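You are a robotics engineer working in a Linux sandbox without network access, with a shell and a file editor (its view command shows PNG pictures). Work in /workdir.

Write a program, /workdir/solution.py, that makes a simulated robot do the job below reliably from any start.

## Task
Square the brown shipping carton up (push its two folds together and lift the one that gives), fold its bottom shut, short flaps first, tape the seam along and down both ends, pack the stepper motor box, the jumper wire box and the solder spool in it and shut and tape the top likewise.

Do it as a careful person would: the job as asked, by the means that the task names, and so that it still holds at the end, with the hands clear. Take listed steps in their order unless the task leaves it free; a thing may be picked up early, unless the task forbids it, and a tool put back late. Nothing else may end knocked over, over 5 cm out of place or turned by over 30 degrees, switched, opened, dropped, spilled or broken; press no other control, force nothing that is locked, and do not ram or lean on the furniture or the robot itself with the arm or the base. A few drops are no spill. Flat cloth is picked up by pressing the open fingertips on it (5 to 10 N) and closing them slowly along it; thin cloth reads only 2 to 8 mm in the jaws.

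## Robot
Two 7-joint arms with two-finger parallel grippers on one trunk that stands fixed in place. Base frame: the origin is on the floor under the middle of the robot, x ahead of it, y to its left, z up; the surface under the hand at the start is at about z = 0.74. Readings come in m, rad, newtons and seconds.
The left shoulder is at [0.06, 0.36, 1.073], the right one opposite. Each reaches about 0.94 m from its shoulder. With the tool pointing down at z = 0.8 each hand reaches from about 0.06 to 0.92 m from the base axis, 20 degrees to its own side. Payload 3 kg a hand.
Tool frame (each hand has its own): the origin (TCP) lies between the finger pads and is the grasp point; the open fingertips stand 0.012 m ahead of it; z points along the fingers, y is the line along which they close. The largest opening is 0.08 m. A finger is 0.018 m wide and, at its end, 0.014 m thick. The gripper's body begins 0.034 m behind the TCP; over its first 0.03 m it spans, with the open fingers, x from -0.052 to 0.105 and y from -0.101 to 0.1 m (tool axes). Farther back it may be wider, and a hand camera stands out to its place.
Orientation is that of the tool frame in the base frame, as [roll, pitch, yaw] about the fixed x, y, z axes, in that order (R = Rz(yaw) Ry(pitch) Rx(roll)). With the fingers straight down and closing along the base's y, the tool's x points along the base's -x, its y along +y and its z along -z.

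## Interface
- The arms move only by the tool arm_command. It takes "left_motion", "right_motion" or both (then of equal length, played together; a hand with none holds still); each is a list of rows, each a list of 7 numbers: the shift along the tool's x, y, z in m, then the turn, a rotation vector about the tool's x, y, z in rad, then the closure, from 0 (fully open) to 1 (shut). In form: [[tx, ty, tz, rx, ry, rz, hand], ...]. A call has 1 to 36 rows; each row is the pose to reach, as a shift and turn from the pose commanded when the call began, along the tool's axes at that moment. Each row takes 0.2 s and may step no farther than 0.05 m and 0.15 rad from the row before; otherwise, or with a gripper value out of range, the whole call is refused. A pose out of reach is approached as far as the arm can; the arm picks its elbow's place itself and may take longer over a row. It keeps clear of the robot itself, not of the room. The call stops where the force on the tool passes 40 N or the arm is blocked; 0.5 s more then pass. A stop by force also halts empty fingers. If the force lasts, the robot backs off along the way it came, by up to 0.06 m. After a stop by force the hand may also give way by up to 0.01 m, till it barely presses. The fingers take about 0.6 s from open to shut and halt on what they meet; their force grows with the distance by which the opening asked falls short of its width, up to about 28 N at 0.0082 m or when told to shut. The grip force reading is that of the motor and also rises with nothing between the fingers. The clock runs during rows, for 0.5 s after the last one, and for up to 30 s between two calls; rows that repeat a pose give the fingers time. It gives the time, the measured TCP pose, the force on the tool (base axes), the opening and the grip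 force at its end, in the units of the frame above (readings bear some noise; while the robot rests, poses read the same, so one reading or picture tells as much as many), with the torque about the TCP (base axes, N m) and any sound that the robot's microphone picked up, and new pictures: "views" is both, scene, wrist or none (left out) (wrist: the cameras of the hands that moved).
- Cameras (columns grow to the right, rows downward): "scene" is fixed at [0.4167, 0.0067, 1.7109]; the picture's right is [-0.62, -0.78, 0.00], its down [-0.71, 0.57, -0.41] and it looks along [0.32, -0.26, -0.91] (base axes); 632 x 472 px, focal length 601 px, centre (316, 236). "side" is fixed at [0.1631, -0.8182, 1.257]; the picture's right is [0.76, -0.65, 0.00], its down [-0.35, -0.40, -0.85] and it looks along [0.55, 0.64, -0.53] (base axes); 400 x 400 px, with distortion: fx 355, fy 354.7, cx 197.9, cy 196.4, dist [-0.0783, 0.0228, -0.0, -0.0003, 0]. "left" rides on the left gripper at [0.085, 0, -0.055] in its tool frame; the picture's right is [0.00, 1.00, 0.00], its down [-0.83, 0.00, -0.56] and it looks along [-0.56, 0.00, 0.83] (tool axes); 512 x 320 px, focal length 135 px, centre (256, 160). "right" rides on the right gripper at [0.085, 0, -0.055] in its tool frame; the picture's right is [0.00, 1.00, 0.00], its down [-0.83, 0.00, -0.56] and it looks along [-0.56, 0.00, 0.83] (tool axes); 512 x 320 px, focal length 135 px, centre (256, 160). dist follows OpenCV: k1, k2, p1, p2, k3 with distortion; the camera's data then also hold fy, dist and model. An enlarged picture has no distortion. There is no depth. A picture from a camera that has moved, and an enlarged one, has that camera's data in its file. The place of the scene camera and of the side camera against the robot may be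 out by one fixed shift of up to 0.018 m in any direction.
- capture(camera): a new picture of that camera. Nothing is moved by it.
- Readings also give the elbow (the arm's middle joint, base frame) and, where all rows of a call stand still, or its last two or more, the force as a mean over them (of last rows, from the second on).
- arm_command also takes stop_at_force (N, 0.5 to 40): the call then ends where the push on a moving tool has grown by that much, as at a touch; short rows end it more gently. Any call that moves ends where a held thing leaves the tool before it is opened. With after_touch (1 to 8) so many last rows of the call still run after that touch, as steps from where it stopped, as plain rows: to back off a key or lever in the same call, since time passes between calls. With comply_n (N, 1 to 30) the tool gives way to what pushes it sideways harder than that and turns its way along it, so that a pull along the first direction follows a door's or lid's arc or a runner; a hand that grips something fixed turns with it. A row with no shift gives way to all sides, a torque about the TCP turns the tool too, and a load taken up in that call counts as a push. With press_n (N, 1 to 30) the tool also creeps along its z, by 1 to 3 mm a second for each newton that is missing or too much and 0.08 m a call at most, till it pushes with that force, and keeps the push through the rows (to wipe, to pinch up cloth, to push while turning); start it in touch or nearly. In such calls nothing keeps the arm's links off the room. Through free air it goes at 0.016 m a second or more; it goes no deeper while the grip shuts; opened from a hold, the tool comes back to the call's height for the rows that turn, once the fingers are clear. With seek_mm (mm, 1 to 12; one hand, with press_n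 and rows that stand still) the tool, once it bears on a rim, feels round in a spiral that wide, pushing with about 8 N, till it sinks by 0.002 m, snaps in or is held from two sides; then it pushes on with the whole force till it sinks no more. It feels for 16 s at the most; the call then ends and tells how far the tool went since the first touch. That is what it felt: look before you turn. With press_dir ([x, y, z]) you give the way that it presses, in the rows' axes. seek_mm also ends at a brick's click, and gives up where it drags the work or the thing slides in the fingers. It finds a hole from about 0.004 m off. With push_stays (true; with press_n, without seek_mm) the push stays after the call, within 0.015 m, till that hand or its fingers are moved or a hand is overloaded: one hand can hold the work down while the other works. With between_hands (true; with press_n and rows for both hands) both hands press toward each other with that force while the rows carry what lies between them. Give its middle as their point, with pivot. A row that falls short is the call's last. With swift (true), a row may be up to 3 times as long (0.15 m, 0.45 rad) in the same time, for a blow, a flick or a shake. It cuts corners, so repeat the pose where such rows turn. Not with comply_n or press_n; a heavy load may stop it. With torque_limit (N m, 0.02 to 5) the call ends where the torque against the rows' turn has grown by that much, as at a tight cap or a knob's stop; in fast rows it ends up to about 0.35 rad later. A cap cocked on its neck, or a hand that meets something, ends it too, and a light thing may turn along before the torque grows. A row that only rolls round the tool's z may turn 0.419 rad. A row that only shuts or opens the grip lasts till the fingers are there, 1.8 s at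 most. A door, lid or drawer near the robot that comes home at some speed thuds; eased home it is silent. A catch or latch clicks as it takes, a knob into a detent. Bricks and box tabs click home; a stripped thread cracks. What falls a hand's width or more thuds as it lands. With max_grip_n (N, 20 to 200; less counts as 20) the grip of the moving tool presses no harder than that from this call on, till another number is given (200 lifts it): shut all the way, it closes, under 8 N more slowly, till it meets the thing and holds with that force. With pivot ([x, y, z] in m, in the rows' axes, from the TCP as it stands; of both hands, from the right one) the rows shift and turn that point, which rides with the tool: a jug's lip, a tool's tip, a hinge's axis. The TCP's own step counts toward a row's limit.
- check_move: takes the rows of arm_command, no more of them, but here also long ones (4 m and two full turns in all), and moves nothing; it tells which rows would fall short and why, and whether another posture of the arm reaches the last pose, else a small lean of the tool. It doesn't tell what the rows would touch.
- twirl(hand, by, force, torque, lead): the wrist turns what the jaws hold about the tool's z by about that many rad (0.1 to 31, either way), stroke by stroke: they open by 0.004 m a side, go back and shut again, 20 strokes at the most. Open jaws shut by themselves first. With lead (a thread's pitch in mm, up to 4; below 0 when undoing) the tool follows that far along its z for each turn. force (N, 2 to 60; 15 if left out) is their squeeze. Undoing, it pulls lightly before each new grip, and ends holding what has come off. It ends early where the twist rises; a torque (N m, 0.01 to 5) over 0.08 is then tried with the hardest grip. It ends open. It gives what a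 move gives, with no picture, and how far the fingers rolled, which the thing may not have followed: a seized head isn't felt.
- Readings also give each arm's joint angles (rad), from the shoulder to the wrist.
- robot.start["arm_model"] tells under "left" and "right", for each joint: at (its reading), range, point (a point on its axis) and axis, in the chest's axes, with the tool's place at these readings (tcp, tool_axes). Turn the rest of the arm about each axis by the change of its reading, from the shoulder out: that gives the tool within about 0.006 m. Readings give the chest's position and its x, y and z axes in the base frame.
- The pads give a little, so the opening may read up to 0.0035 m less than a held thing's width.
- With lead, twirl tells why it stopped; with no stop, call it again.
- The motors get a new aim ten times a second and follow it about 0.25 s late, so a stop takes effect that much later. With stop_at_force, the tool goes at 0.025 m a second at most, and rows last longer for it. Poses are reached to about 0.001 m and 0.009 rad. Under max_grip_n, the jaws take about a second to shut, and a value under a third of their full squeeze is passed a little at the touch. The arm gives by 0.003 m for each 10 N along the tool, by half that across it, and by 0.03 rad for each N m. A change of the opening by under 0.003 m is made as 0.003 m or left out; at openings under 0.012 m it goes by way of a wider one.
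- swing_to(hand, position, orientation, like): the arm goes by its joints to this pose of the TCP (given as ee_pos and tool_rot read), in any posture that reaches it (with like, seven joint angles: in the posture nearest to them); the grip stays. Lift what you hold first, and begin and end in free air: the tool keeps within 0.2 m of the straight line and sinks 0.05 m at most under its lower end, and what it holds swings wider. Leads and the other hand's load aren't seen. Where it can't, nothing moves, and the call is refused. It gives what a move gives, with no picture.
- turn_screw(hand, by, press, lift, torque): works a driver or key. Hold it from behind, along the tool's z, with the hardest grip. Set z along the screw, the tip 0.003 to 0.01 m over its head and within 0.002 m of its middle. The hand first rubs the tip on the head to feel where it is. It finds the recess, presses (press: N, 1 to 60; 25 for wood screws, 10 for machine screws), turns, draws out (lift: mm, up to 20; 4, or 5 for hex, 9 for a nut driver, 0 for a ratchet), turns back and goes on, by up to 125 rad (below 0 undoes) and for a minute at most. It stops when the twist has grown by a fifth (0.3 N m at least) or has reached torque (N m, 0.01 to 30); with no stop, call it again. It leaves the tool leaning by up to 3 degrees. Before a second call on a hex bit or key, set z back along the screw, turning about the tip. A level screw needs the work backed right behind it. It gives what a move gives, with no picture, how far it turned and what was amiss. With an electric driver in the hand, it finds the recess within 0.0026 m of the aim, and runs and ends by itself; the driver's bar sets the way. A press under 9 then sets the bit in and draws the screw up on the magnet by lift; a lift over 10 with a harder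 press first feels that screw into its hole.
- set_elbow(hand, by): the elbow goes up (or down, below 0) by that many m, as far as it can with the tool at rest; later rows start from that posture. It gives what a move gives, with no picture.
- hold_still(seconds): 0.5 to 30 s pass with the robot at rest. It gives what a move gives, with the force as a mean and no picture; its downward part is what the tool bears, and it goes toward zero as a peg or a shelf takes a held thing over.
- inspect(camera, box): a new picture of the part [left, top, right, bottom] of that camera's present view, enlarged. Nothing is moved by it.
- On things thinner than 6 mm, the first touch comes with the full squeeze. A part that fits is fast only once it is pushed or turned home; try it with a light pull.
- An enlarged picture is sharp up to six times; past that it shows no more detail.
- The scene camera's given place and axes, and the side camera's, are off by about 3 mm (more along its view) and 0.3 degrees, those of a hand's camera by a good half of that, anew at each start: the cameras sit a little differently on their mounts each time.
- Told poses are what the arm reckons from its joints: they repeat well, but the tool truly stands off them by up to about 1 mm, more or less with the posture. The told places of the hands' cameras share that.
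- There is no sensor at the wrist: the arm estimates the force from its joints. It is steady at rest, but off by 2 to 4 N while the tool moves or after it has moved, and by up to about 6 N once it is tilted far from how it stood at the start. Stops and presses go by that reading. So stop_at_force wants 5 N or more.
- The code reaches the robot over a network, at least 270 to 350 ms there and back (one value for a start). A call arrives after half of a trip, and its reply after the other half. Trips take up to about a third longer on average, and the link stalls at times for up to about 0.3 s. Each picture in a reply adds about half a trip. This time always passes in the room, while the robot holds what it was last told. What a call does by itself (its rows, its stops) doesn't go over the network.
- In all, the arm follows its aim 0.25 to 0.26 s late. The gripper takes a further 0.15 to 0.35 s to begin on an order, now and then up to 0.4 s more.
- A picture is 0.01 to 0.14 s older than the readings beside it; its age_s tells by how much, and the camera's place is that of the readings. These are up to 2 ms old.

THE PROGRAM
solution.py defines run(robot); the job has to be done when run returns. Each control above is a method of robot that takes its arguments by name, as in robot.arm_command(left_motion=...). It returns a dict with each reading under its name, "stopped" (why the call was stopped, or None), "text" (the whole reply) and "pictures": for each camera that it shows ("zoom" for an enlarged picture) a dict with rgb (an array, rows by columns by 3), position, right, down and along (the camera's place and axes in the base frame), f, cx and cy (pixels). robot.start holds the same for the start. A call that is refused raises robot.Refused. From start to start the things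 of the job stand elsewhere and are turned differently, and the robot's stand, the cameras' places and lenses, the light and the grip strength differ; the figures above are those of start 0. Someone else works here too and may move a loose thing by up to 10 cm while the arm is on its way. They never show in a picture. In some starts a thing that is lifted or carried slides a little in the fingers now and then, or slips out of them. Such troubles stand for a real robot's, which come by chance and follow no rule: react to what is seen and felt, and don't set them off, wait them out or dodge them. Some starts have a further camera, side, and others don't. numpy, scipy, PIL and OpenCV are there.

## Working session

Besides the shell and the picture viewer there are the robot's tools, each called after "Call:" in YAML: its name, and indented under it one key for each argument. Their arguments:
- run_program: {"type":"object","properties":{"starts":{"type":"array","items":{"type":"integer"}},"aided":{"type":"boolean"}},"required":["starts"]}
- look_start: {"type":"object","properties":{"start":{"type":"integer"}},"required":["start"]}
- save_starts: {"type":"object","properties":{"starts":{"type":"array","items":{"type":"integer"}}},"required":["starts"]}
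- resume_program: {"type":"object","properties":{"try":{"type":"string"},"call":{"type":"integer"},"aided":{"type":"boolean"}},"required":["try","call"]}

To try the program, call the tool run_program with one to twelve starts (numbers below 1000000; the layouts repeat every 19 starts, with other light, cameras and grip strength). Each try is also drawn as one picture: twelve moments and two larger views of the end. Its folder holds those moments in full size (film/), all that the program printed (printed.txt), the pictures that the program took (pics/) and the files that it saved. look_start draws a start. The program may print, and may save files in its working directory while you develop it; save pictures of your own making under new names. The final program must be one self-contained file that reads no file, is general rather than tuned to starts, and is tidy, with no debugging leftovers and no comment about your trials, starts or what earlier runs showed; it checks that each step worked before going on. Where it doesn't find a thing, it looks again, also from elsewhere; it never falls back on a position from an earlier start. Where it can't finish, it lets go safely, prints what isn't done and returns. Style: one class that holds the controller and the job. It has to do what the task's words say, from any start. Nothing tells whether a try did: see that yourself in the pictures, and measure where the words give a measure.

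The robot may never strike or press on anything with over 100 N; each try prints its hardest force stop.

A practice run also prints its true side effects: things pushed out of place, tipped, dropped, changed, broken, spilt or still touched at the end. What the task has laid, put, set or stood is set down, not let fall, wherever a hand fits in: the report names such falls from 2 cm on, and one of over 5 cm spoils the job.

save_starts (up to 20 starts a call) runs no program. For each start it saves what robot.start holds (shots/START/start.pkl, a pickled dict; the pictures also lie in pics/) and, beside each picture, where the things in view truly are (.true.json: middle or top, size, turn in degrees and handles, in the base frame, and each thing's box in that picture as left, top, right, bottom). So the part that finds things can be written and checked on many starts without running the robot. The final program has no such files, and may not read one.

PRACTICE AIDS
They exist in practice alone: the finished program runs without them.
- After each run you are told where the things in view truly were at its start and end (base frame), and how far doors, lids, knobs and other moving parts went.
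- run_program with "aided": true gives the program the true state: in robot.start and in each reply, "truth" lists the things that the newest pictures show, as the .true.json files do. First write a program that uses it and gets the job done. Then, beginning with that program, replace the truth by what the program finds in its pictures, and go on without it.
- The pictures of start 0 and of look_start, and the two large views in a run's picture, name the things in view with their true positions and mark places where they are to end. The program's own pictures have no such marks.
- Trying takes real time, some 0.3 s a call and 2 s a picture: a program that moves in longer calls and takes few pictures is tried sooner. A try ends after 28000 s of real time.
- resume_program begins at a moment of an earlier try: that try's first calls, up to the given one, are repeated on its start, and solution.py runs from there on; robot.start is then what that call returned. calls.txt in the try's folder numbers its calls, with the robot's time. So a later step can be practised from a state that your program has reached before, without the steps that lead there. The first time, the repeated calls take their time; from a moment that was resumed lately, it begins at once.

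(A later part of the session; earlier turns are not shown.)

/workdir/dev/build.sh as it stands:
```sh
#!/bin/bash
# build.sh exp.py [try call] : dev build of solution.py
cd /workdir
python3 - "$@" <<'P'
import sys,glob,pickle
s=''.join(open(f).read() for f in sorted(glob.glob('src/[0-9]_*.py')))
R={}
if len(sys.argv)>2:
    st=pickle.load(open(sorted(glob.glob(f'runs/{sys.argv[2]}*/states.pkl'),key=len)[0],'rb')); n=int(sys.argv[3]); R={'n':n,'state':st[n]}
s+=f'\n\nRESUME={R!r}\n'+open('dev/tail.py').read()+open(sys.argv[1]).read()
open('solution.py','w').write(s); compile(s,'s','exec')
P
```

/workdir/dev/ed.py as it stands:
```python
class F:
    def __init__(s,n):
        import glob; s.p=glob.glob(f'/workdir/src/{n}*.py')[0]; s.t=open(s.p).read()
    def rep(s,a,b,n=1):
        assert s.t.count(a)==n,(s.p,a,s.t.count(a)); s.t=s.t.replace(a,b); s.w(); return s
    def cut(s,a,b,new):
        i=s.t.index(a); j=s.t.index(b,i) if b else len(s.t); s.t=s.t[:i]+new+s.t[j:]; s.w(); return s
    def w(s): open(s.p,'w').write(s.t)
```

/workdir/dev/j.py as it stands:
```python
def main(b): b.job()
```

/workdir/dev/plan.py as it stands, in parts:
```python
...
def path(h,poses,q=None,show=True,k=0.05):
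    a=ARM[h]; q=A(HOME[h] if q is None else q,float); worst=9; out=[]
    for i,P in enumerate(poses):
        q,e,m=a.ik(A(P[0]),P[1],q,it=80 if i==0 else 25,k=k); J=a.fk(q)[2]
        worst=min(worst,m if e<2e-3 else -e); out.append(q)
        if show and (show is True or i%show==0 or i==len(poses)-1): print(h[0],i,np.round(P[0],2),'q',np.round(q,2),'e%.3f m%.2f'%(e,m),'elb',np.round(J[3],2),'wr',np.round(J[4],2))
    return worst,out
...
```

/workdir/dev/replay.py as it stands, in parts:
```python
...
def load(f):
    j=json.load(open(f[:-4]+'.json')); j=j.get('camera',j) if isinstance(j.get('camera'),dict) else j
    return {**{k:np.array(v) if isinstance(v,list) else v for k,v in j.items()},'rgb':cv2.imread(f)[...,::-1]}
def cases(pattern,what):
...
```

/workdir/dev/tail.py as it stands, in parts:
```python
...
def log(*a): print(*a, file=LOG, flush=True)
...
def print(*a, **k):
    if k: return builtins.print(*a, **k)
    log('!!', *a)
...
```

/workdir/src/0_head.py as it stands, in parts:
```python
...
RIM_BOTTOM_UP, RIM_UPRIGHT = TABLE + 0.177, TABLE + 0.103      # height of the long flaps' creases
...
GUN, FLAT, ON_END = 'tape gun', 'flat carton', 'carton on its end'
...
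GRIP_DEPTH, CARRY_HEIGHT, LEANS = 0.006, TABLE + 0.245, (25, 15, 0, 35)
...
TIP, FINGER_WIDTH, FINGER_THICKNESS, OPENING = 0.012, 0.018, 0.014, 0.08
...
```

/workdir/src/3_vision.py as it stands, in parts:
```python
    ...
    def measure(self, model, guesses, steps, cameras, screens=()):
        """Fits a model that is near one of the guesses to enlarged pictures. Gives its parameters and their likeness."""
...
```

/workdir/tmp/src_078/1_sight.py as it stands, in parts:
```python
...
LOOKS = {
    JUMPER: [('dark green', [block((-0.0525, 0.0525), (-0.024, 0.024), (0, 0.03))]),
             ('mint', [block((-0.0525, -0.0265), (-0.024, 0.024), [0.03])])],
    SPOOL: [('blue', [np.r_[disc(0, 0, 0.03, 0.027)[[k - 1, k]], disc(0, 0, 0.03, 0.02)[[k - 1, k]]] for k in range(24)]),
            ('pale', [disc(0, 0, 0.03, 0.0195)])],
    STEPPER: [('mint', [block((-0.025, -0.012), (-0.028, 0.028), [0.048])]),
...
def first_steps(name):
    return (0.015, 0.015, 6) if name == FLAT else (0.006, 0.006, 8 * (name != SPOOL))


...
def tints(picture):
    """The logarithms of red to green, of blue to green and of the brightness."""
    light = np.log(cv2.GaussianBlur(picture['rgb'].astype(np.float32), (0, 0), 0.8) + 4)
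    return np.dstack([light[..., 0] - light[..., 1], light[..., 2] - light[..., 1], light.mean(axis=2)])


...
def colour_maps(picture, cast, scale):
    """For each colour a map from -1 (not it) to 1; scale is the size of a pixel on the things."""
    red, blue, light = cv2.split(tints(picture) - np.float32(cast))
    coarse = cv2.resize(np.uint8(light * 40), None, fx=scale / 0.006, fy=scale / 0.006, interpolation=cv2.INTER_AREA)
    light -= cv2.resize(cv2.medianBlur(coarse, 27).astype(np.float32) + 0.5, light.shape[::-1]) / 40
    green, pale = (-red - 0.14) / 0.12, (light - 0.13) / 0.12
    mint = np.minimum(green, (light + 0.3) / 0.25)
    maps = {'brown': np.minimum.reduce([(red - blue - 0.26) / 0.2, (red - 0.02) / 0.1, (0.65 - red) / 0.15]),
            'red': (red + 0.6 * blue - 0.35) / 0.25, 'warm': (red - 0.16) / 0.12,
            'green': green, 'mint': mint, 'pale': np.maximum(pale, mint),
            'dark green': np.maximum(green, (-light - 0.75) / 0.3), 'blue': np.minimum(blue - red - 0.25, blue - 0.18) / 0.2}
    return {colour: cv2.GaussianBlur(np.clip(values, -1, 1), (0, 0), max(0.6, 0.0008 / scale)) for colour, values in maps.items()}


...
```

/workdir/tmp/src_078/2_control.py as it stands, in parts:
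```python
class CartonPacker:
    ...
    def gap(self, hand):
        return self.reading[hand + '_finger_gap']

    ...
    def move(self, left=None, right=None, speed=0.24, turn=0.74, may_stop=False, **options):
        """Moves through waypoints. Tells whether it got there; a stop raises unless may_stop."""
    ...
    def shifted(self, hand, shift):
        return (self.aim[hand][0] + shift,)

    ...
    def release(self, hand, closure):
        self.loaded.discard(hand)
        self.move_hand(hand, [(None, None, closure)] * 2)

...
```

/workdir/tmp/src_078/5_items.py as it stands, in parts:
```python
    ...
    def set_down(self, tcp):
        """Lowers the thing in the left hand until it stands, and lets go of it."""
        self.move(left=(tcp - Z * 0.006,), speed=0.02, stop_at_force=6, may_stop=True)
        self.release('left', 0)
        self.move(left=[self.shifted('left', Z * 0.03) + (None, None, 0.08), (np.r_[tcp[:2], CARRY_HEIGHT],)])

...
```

```bash
cd /workdir && cat > tmp/c4.py <<'P'
import sys; sys.path.insert(0,'/workdir/dev')
import replay
from replay import *
from multiprocessing import Pool
old=replay.colour_maps
RULES={'old':None,
 'a':lambda r,b:np.minimum.reduce([(-b-0.2*r-0.112)/0.07,r/0.06,(0.65-r)/0.15]),
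 'b':lambda r,b:np.minimum.reduce([(-b-0.13)/0.08,r/0.06,(0.65-r)/0.15])}
def use(k):
    def cm(p,cast,scale):
        m=old(p,cast,scale)
        if RULES[k]:
            r,b,l=cv2.split(tints(p)-np.float32(cast)); m['brown']=cv2.GaussianBlur(np.clip(RULES[k](r,b),-1,1),(0,0),max(.6,.0008/scale))
        return {'brown':m['brown']}
    replay.colour_maps=cm
def one(d):
    out=[]; L=open(f"runs/{d}/log.txt",errors='ignore').read()
    st=[(int(m[2]),int(m[1])) for m in re.finditer(r'== (\d+) .* @(\d+)',L)]; seen=set()
    for c in [*cases(d,'standing'),*cases(d,'flat'),*cases(d,'lying')]:
        stage=max(s for n,s in st if n<c['n']); n=len(c['found']); key=stage,n,c['who']
        if c['who']=='conf' or abs(c['err'][:2]).max()>12 or abs(c['err'][2])>3 or n==6 and abs(c['found'][4]-44)>60 or key in seen or stage in(4,8,9,10,12): continue
        seen.add(key); b=c['b']
        if n==6: model=partial(standing_carton,RIM_BOTTOM_UP if stage<6 or stage==6 and c['found'][5]>60 else RIM_UPRIGHT); steps=(.008,.008,4,4,15,15)
        elif n==4: model=lying_carton; steps=(.01,.01,4,10)
        else: model=partial(placed,LOOKS[FLAT]); steps=first_steps(FLAT)
        o=[]
        for k in RULES:
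            use(k); f,q=b.measure(model,c['found'],steps,c['cams']); o.append((q,np.hypot(*(f-c['truth'])[:2])*1e3,abs((f-c['truth'])[2]),*(f[3:].tolist()+[0,0,0])[:3]))
        out.append((d,key,np.array(o)))
    return out
if __name__=='__main__':
    cv2.setNumThreads(1)
    ds=['080_start51','080_start50','080_start41','080_start52','079_start20','074_start24','074_start25','074_start19','080_start44','079_start29']
    R=sum(Pool(2).map(one,ds,1),[]); pickle.dump(R,open('tmp/c4.pkl','wb')); np.set_printoptions(precision=2,suppress=True)
    for d in ds:
        a=np.array([r[2] for r in R if r[0]==d and r[1][1]!=4]); print(d,len(a),'minq',a[...,0].min(0),'meanq',a[...,0].mean(0),'err',a[...,1].mean(0),a[...,1].max(0),'yaw',a[...,2].max(0))
    for key in sorted({r[1] for r in R}):
        a=np.array([r[2] for r in R if r[1]==key]); print(key,'minq',a[...,0].min(0),'err',a[...,1].mean(0),'sd',a[...,3:].std(0).max(1).round(0))
P
time python3 tmp/c4.py
```

```text
080_start51 4 minq [0.8  0.91 0.89] meanq [0.88 0.94 0.93] err [3.9  1.99 1.98] [4.89 2.67 2.3 ] yaw [0.98 1.45 1.17]
080_start50 10 minq [0.54 0.54 0.54] meanq [0.89 0.89 0.89] err [3.58 3.59 3.68] [5.81 5.1  5.5 ] yaw [1.99 2.01 1.94]
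080_start41 10 minq [0.87 0.86 0.86] meanq [0.93 0.93 0.93] err [4.56 4.42 4.48] [7.17 6.83 6.79] yaw [0.85 0.97 0.89]
080_start52 10 minq [0.86 0.87 0.87] meanq [0.92 0.94 0.94] err [2.37 2.45 2.47] [3.65 3.85 3.81] yaw [0.98 1.02 0.99]
079_start20 6 minq [0.88 0.93 0.93] meanq [0.92 0.94 0.94] err [2.82 2.67 2.81] [3.19 3.32 3.51] yaw [0.49 0.44 0.37]
074_start24 9 minq [0.84 0.87 0.87] meanq [0.91 0.93 0.93] err [2.98 1.95 2.2 ] [5.67 4.19 4.17] yaw [1.35 1.05 1.13]
074_start25 10 minq [0.84 0.85 0.85] meanq [0.93 0.93 0.93] err [4.01 3.53 3.6 ] [6.37 4.52 4.28] yaw [0.93 1.03 0.97]
074_start19 6 minq [0.91 0.91 0.91] meanq [0.95 0.96 0.96] err [3.79 3.77 3.85] [4.69 4.53 4.66] yaw [1.87 1.69 1.42]
080_start44 10 minq [0.85 0.85 0.85] meanq [0.94 0.94 0.94] err [2.23 2.16 2.21] [3.17 3.23 2.88] yaw [1.37 1.56 1.51]
079_start29 10 minq [0.85 0.85 0.85] meanq [0.92 0.92 0.92] err [1.63 1.71 1.62] [3.96 3.82 4.09] yaw [1.41 1.2  1.34]
(0, 3, 'alig') minq [0.54 0.54 0.54] err [3.47 3.18 3.4 ] sd [0. 0. 0.]
(0, 3, 'meas') minq [0.9 0.9 0.9] err [3.3  3.07 3.2 ] sd [0. 0. 0.]
(0, 4, 'meas') minq [0.87 0.93 0.93] err [10.41 11.44 10.91] sd [1. 1. 1.]
(1, 4, 'meas') minq [0.87 0.93 0.93] err [10.71 10.58 10.61] sd [1. 1. 1.]
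(1, 6, 'meas') minq [0.8  0.91 0.89] err [3.04 2.68 2.73] sd [3. 2. 2.]
(2, 6, 'meas') minq [0.8  0.91 0.89] err [3.08 2.62 2.66] sd [3. 2. 2.]
(3, 6, 'meas') minq [0.9  0.92 0.92] err [2.96 2.78 2.74] sd [2. 2. 2.]
(5, 6, 'meas') minq [0.91 0.91 0.91] err [2.73 2.84 2.77] sd [5. 5. 5.]
(6, 6, 'meas') minq [0.91 0.9  0.9 ] err [2.89 2.91 2.83] sd [5. 4. 5.]
(7, 6, 'meas') minq [0.91 0.92 0.92] err [3.99 3.03 3.42] sd [2. 2. 2.]
(11, 6, 'meas') minq [0.84 0.85 0.85] err [2.96 2.54 2.49] sd [2. 2. 2.]
(13, 6, 'meas') minq [0.92 0.92 0.92] err [2.81 2.91 2.92] sd [24. 26. 26.]
real	0m39.831s
user	1m13.345s
sys	0m3.284s
```

```bash
cd /workdir && sed -n '/== 7/,/#277/p' runs/080_start45/log.txt | cut -c1-200; for s in 44 46; do sed -n '/== 7/,/== 9/p' runs/080_start$s/log.txt | cut -c1-150 | grep -a "meas slr"; done; python3 - <<'P'
import pickle
st=pickle.load(open('runs/080_start45/states.pkl','rb'))
for n in (268,271,272):
    s=pickle.loads(st[n]); print(n,s['aim']['left'][0],s['taken'],s['carton'])
P
```

```text
== 7 open the top's long flaps @237 t397
   m240 meas slr q93 (0.582,-0.039,20,-2,-1,-0) d0 standing err(1,0,-0.1) T bw:92 lbf:101
#241 t405 spread_long_ |l e[0,0,0] F[0,-1,2] |r e[0,0,1] F[1,-2,-1]
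   m244 conf slr q91 (0.580,-0.042,20,-2,-1,-0) d3 standing err(-1,-3,-0.1) T bw:92 lbf:101 rbf:92
#245 t408 spread_long_ |l e[0,0,0] F[3,-1,2] |r e[0,0,0] F[1,-1,-2]
#246 t411 spread_long_ |l e[0,0,3] F[4,-3,9] |r e[0,0,3] F[0,0,3]
#247 t414 spread_long_ |l e[0,0,-1] F[2,0,1] |r e[0,0,0] F[0,-2,-2]
#248 t415 go_home |l e[0,0,0] F[3,-1,-1] |r e[-1,-1,0] F[0,-1,-2]
#249 t418 go_home |l e[0,0,0] F[1,-2,1]
#250 t422 go_home |r e[0,0,1] F[0,0,0]
   m253 meas slr q93 (0.581,-0.040,20,-2,-1,-55) d1 standing err(0,-1,-0.4) T btf:-55 bw:92 ftf:-56 lbf:100
== 8 pack the jumper wire box @253 t422
   m256 meas slr q93 (0.582,-0.040,20,-1,-1,-54) d0 standing err(1,-1,0.0) T btf:-55 bw:92 ftf:-56 lbf:100
   m258 meas sl q86 (0.711,0.192,45) d3 jumper w err(2,-0,0.8)
   m260 meas sl q63 (0.864,0.143,40) d5 solder s err(4,0,0.0)
   m262 meas sl q78 (0.733,0.102,-180) d4 stepper  err(3,0,-0.3)
#263 t432 reach_in |l e[0,0,-1] F[2,-1,1] |r e[-1,0,1] F[0,1,-2]
   m264 take l q97 (0.710,0.190,44) d2 jumper w err(1,-2,-0.3)
#265 t435 take_item |l e[0,0,-1] F[2,-3,2]
#266 t438 seize |l e[0,0,-1] F[2,-2,2] gap47.3
#267 t439 take_item |l e[0,0,0] F[0,-2,-2] gap47.3
#268 t444 lower_into |l e[0,0,0] F[-4,-2,1] gap47.3
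#269 t447 lower_into |l e[0,0,0] F[-1,-1,1] gap47.3
#270 t450 set_down |l e[0,0,0] F[-1,0,1] gap47.3 stopped in row 13 (left hand): the force on the tool changed by as much as was asked; the commanded pose now lies on the row's line, as far 
#271 t456 release |l e[0,0,0] F[0,-2,3]
#272 t458 set_down |l e[0,1,-1] F[-1,-4,-6] the left forearm leant on something, up to 5 N
#273 t459 find_inside |l e[1,0,-1] F[-3,2,-7] the left forearm leant on something, up to 8 N
   m274 find l q55 (0.525,-0.038,361,0) d54 jumper w err(-43,-4,70.2) tilt2
   s275 left q0 
#276 t463 go_home |l e[-1,1,-1] F[0,-4,-7] |r e[1,-1,-1] F[0,0,-1] the left forearm leant on something, up to 10 N
#277 t465 go_home |l e[-1,0,-1] F[1,-1,-1] the left forearm leant on something, up to 5 N
   m331 meas slr q92 (0.582,-0.037,21,-1,-1,-1) d0 standing err(1,3,1.2) T bw:92
   m344 meas slr q92 (0.582,-0.035,21,-2,-1,-54) d2 standing err(1,1,0.1) T btf:-56 bw:92 ftf:-56
   m347 meas slr q92 (0.581,-0.034,23,-1,-1,-53) d1 standing err(1,2,1.6) T btf:-56 bw:92 ftf:-56
   m346 meas slr q95 (0.581,-0.039,20,-2,1,2) d0 standing err(1,0,0.3) T bw:92 lbf:93
   m359 meas slr q94 (0.581,-0.038,20,-1,-0,-57) d1 standing err(2,1,0.4) T btf:-56 bw:92 ftf:-56 lbf:92
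   m362 meas slr q94 (0.581,-0.038,20,-1,-1,-57) d0 standing err(2,1,0.4) T btf:-56 bw:92 ftf:-56 lbf:92
268 [ 0.5787669  -0.03235865  0.985     ] (array([0.70986961, 0.19022844, 0.764     ]), np.float64(43.66472175931527), 25) (array([ 0.58150846, -0.03987422,  0.74      ]), np.float64(20.04115433490533))
271 [ 0.5789 -0.033   0.7675] (array([0.70986961, 0.19022844, 0.764     ]), np.float64(43.66472175931527), 25) (array([ 0.58150846, -0.03987422,  0.74      ]), np.float64(20.04115433490533))
272 [ 0.5787669  -0.03235865  0.985     ] (array([0.70986961, 0.19022844, 0.764     ]), np.float64(43.66472175931527), 25) (array([ 0.58150846, -0.03987422,  0.74      ]), np.float64(20.04115433490533))
```

```bash
cd /workdir && python3 - <<'P'
import sys; sys.path.insert(0,'dev')
from ed import F
f=F('1')
f.rep("np.minimum.reduce([(red - blue - 0.26) / 0.2, (red - 0.02) / 0.1, (0.65 - red) / 0.15])","np.minimum.reduce([(-blue - 0.2 * red - 0.112) / 0.07, red / 0.06, (0.65 - red) / 0.15])")
f=F('5')
f.rep('''"""Lowers the thing in the left hand until it stands, and lets go of it."""''','''"""Lowers the thing in the left hand until it stands. The fingers open only a little, so as not to jam against flaps."""''')
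f.rep("""        self.release('left', 0)
        self.move(left=[self.shifted('left', Z * 0.03) + (None, None, 0.08), (np.r_[tcp[:2], CARRY_HEIGHT],)])""",
"""        self.release('left', 1 - (self.gap('left') + 0.008) / OPENING)
        self.move(left=[self.shifted('left', Z * 0.03) + (None, None, 0.06), (np.r_[tcp[:2], CARRY_HEIGHT], None, 0)])""")
P
dev/build.sh dev/j.py
```

```text
(no output)
```

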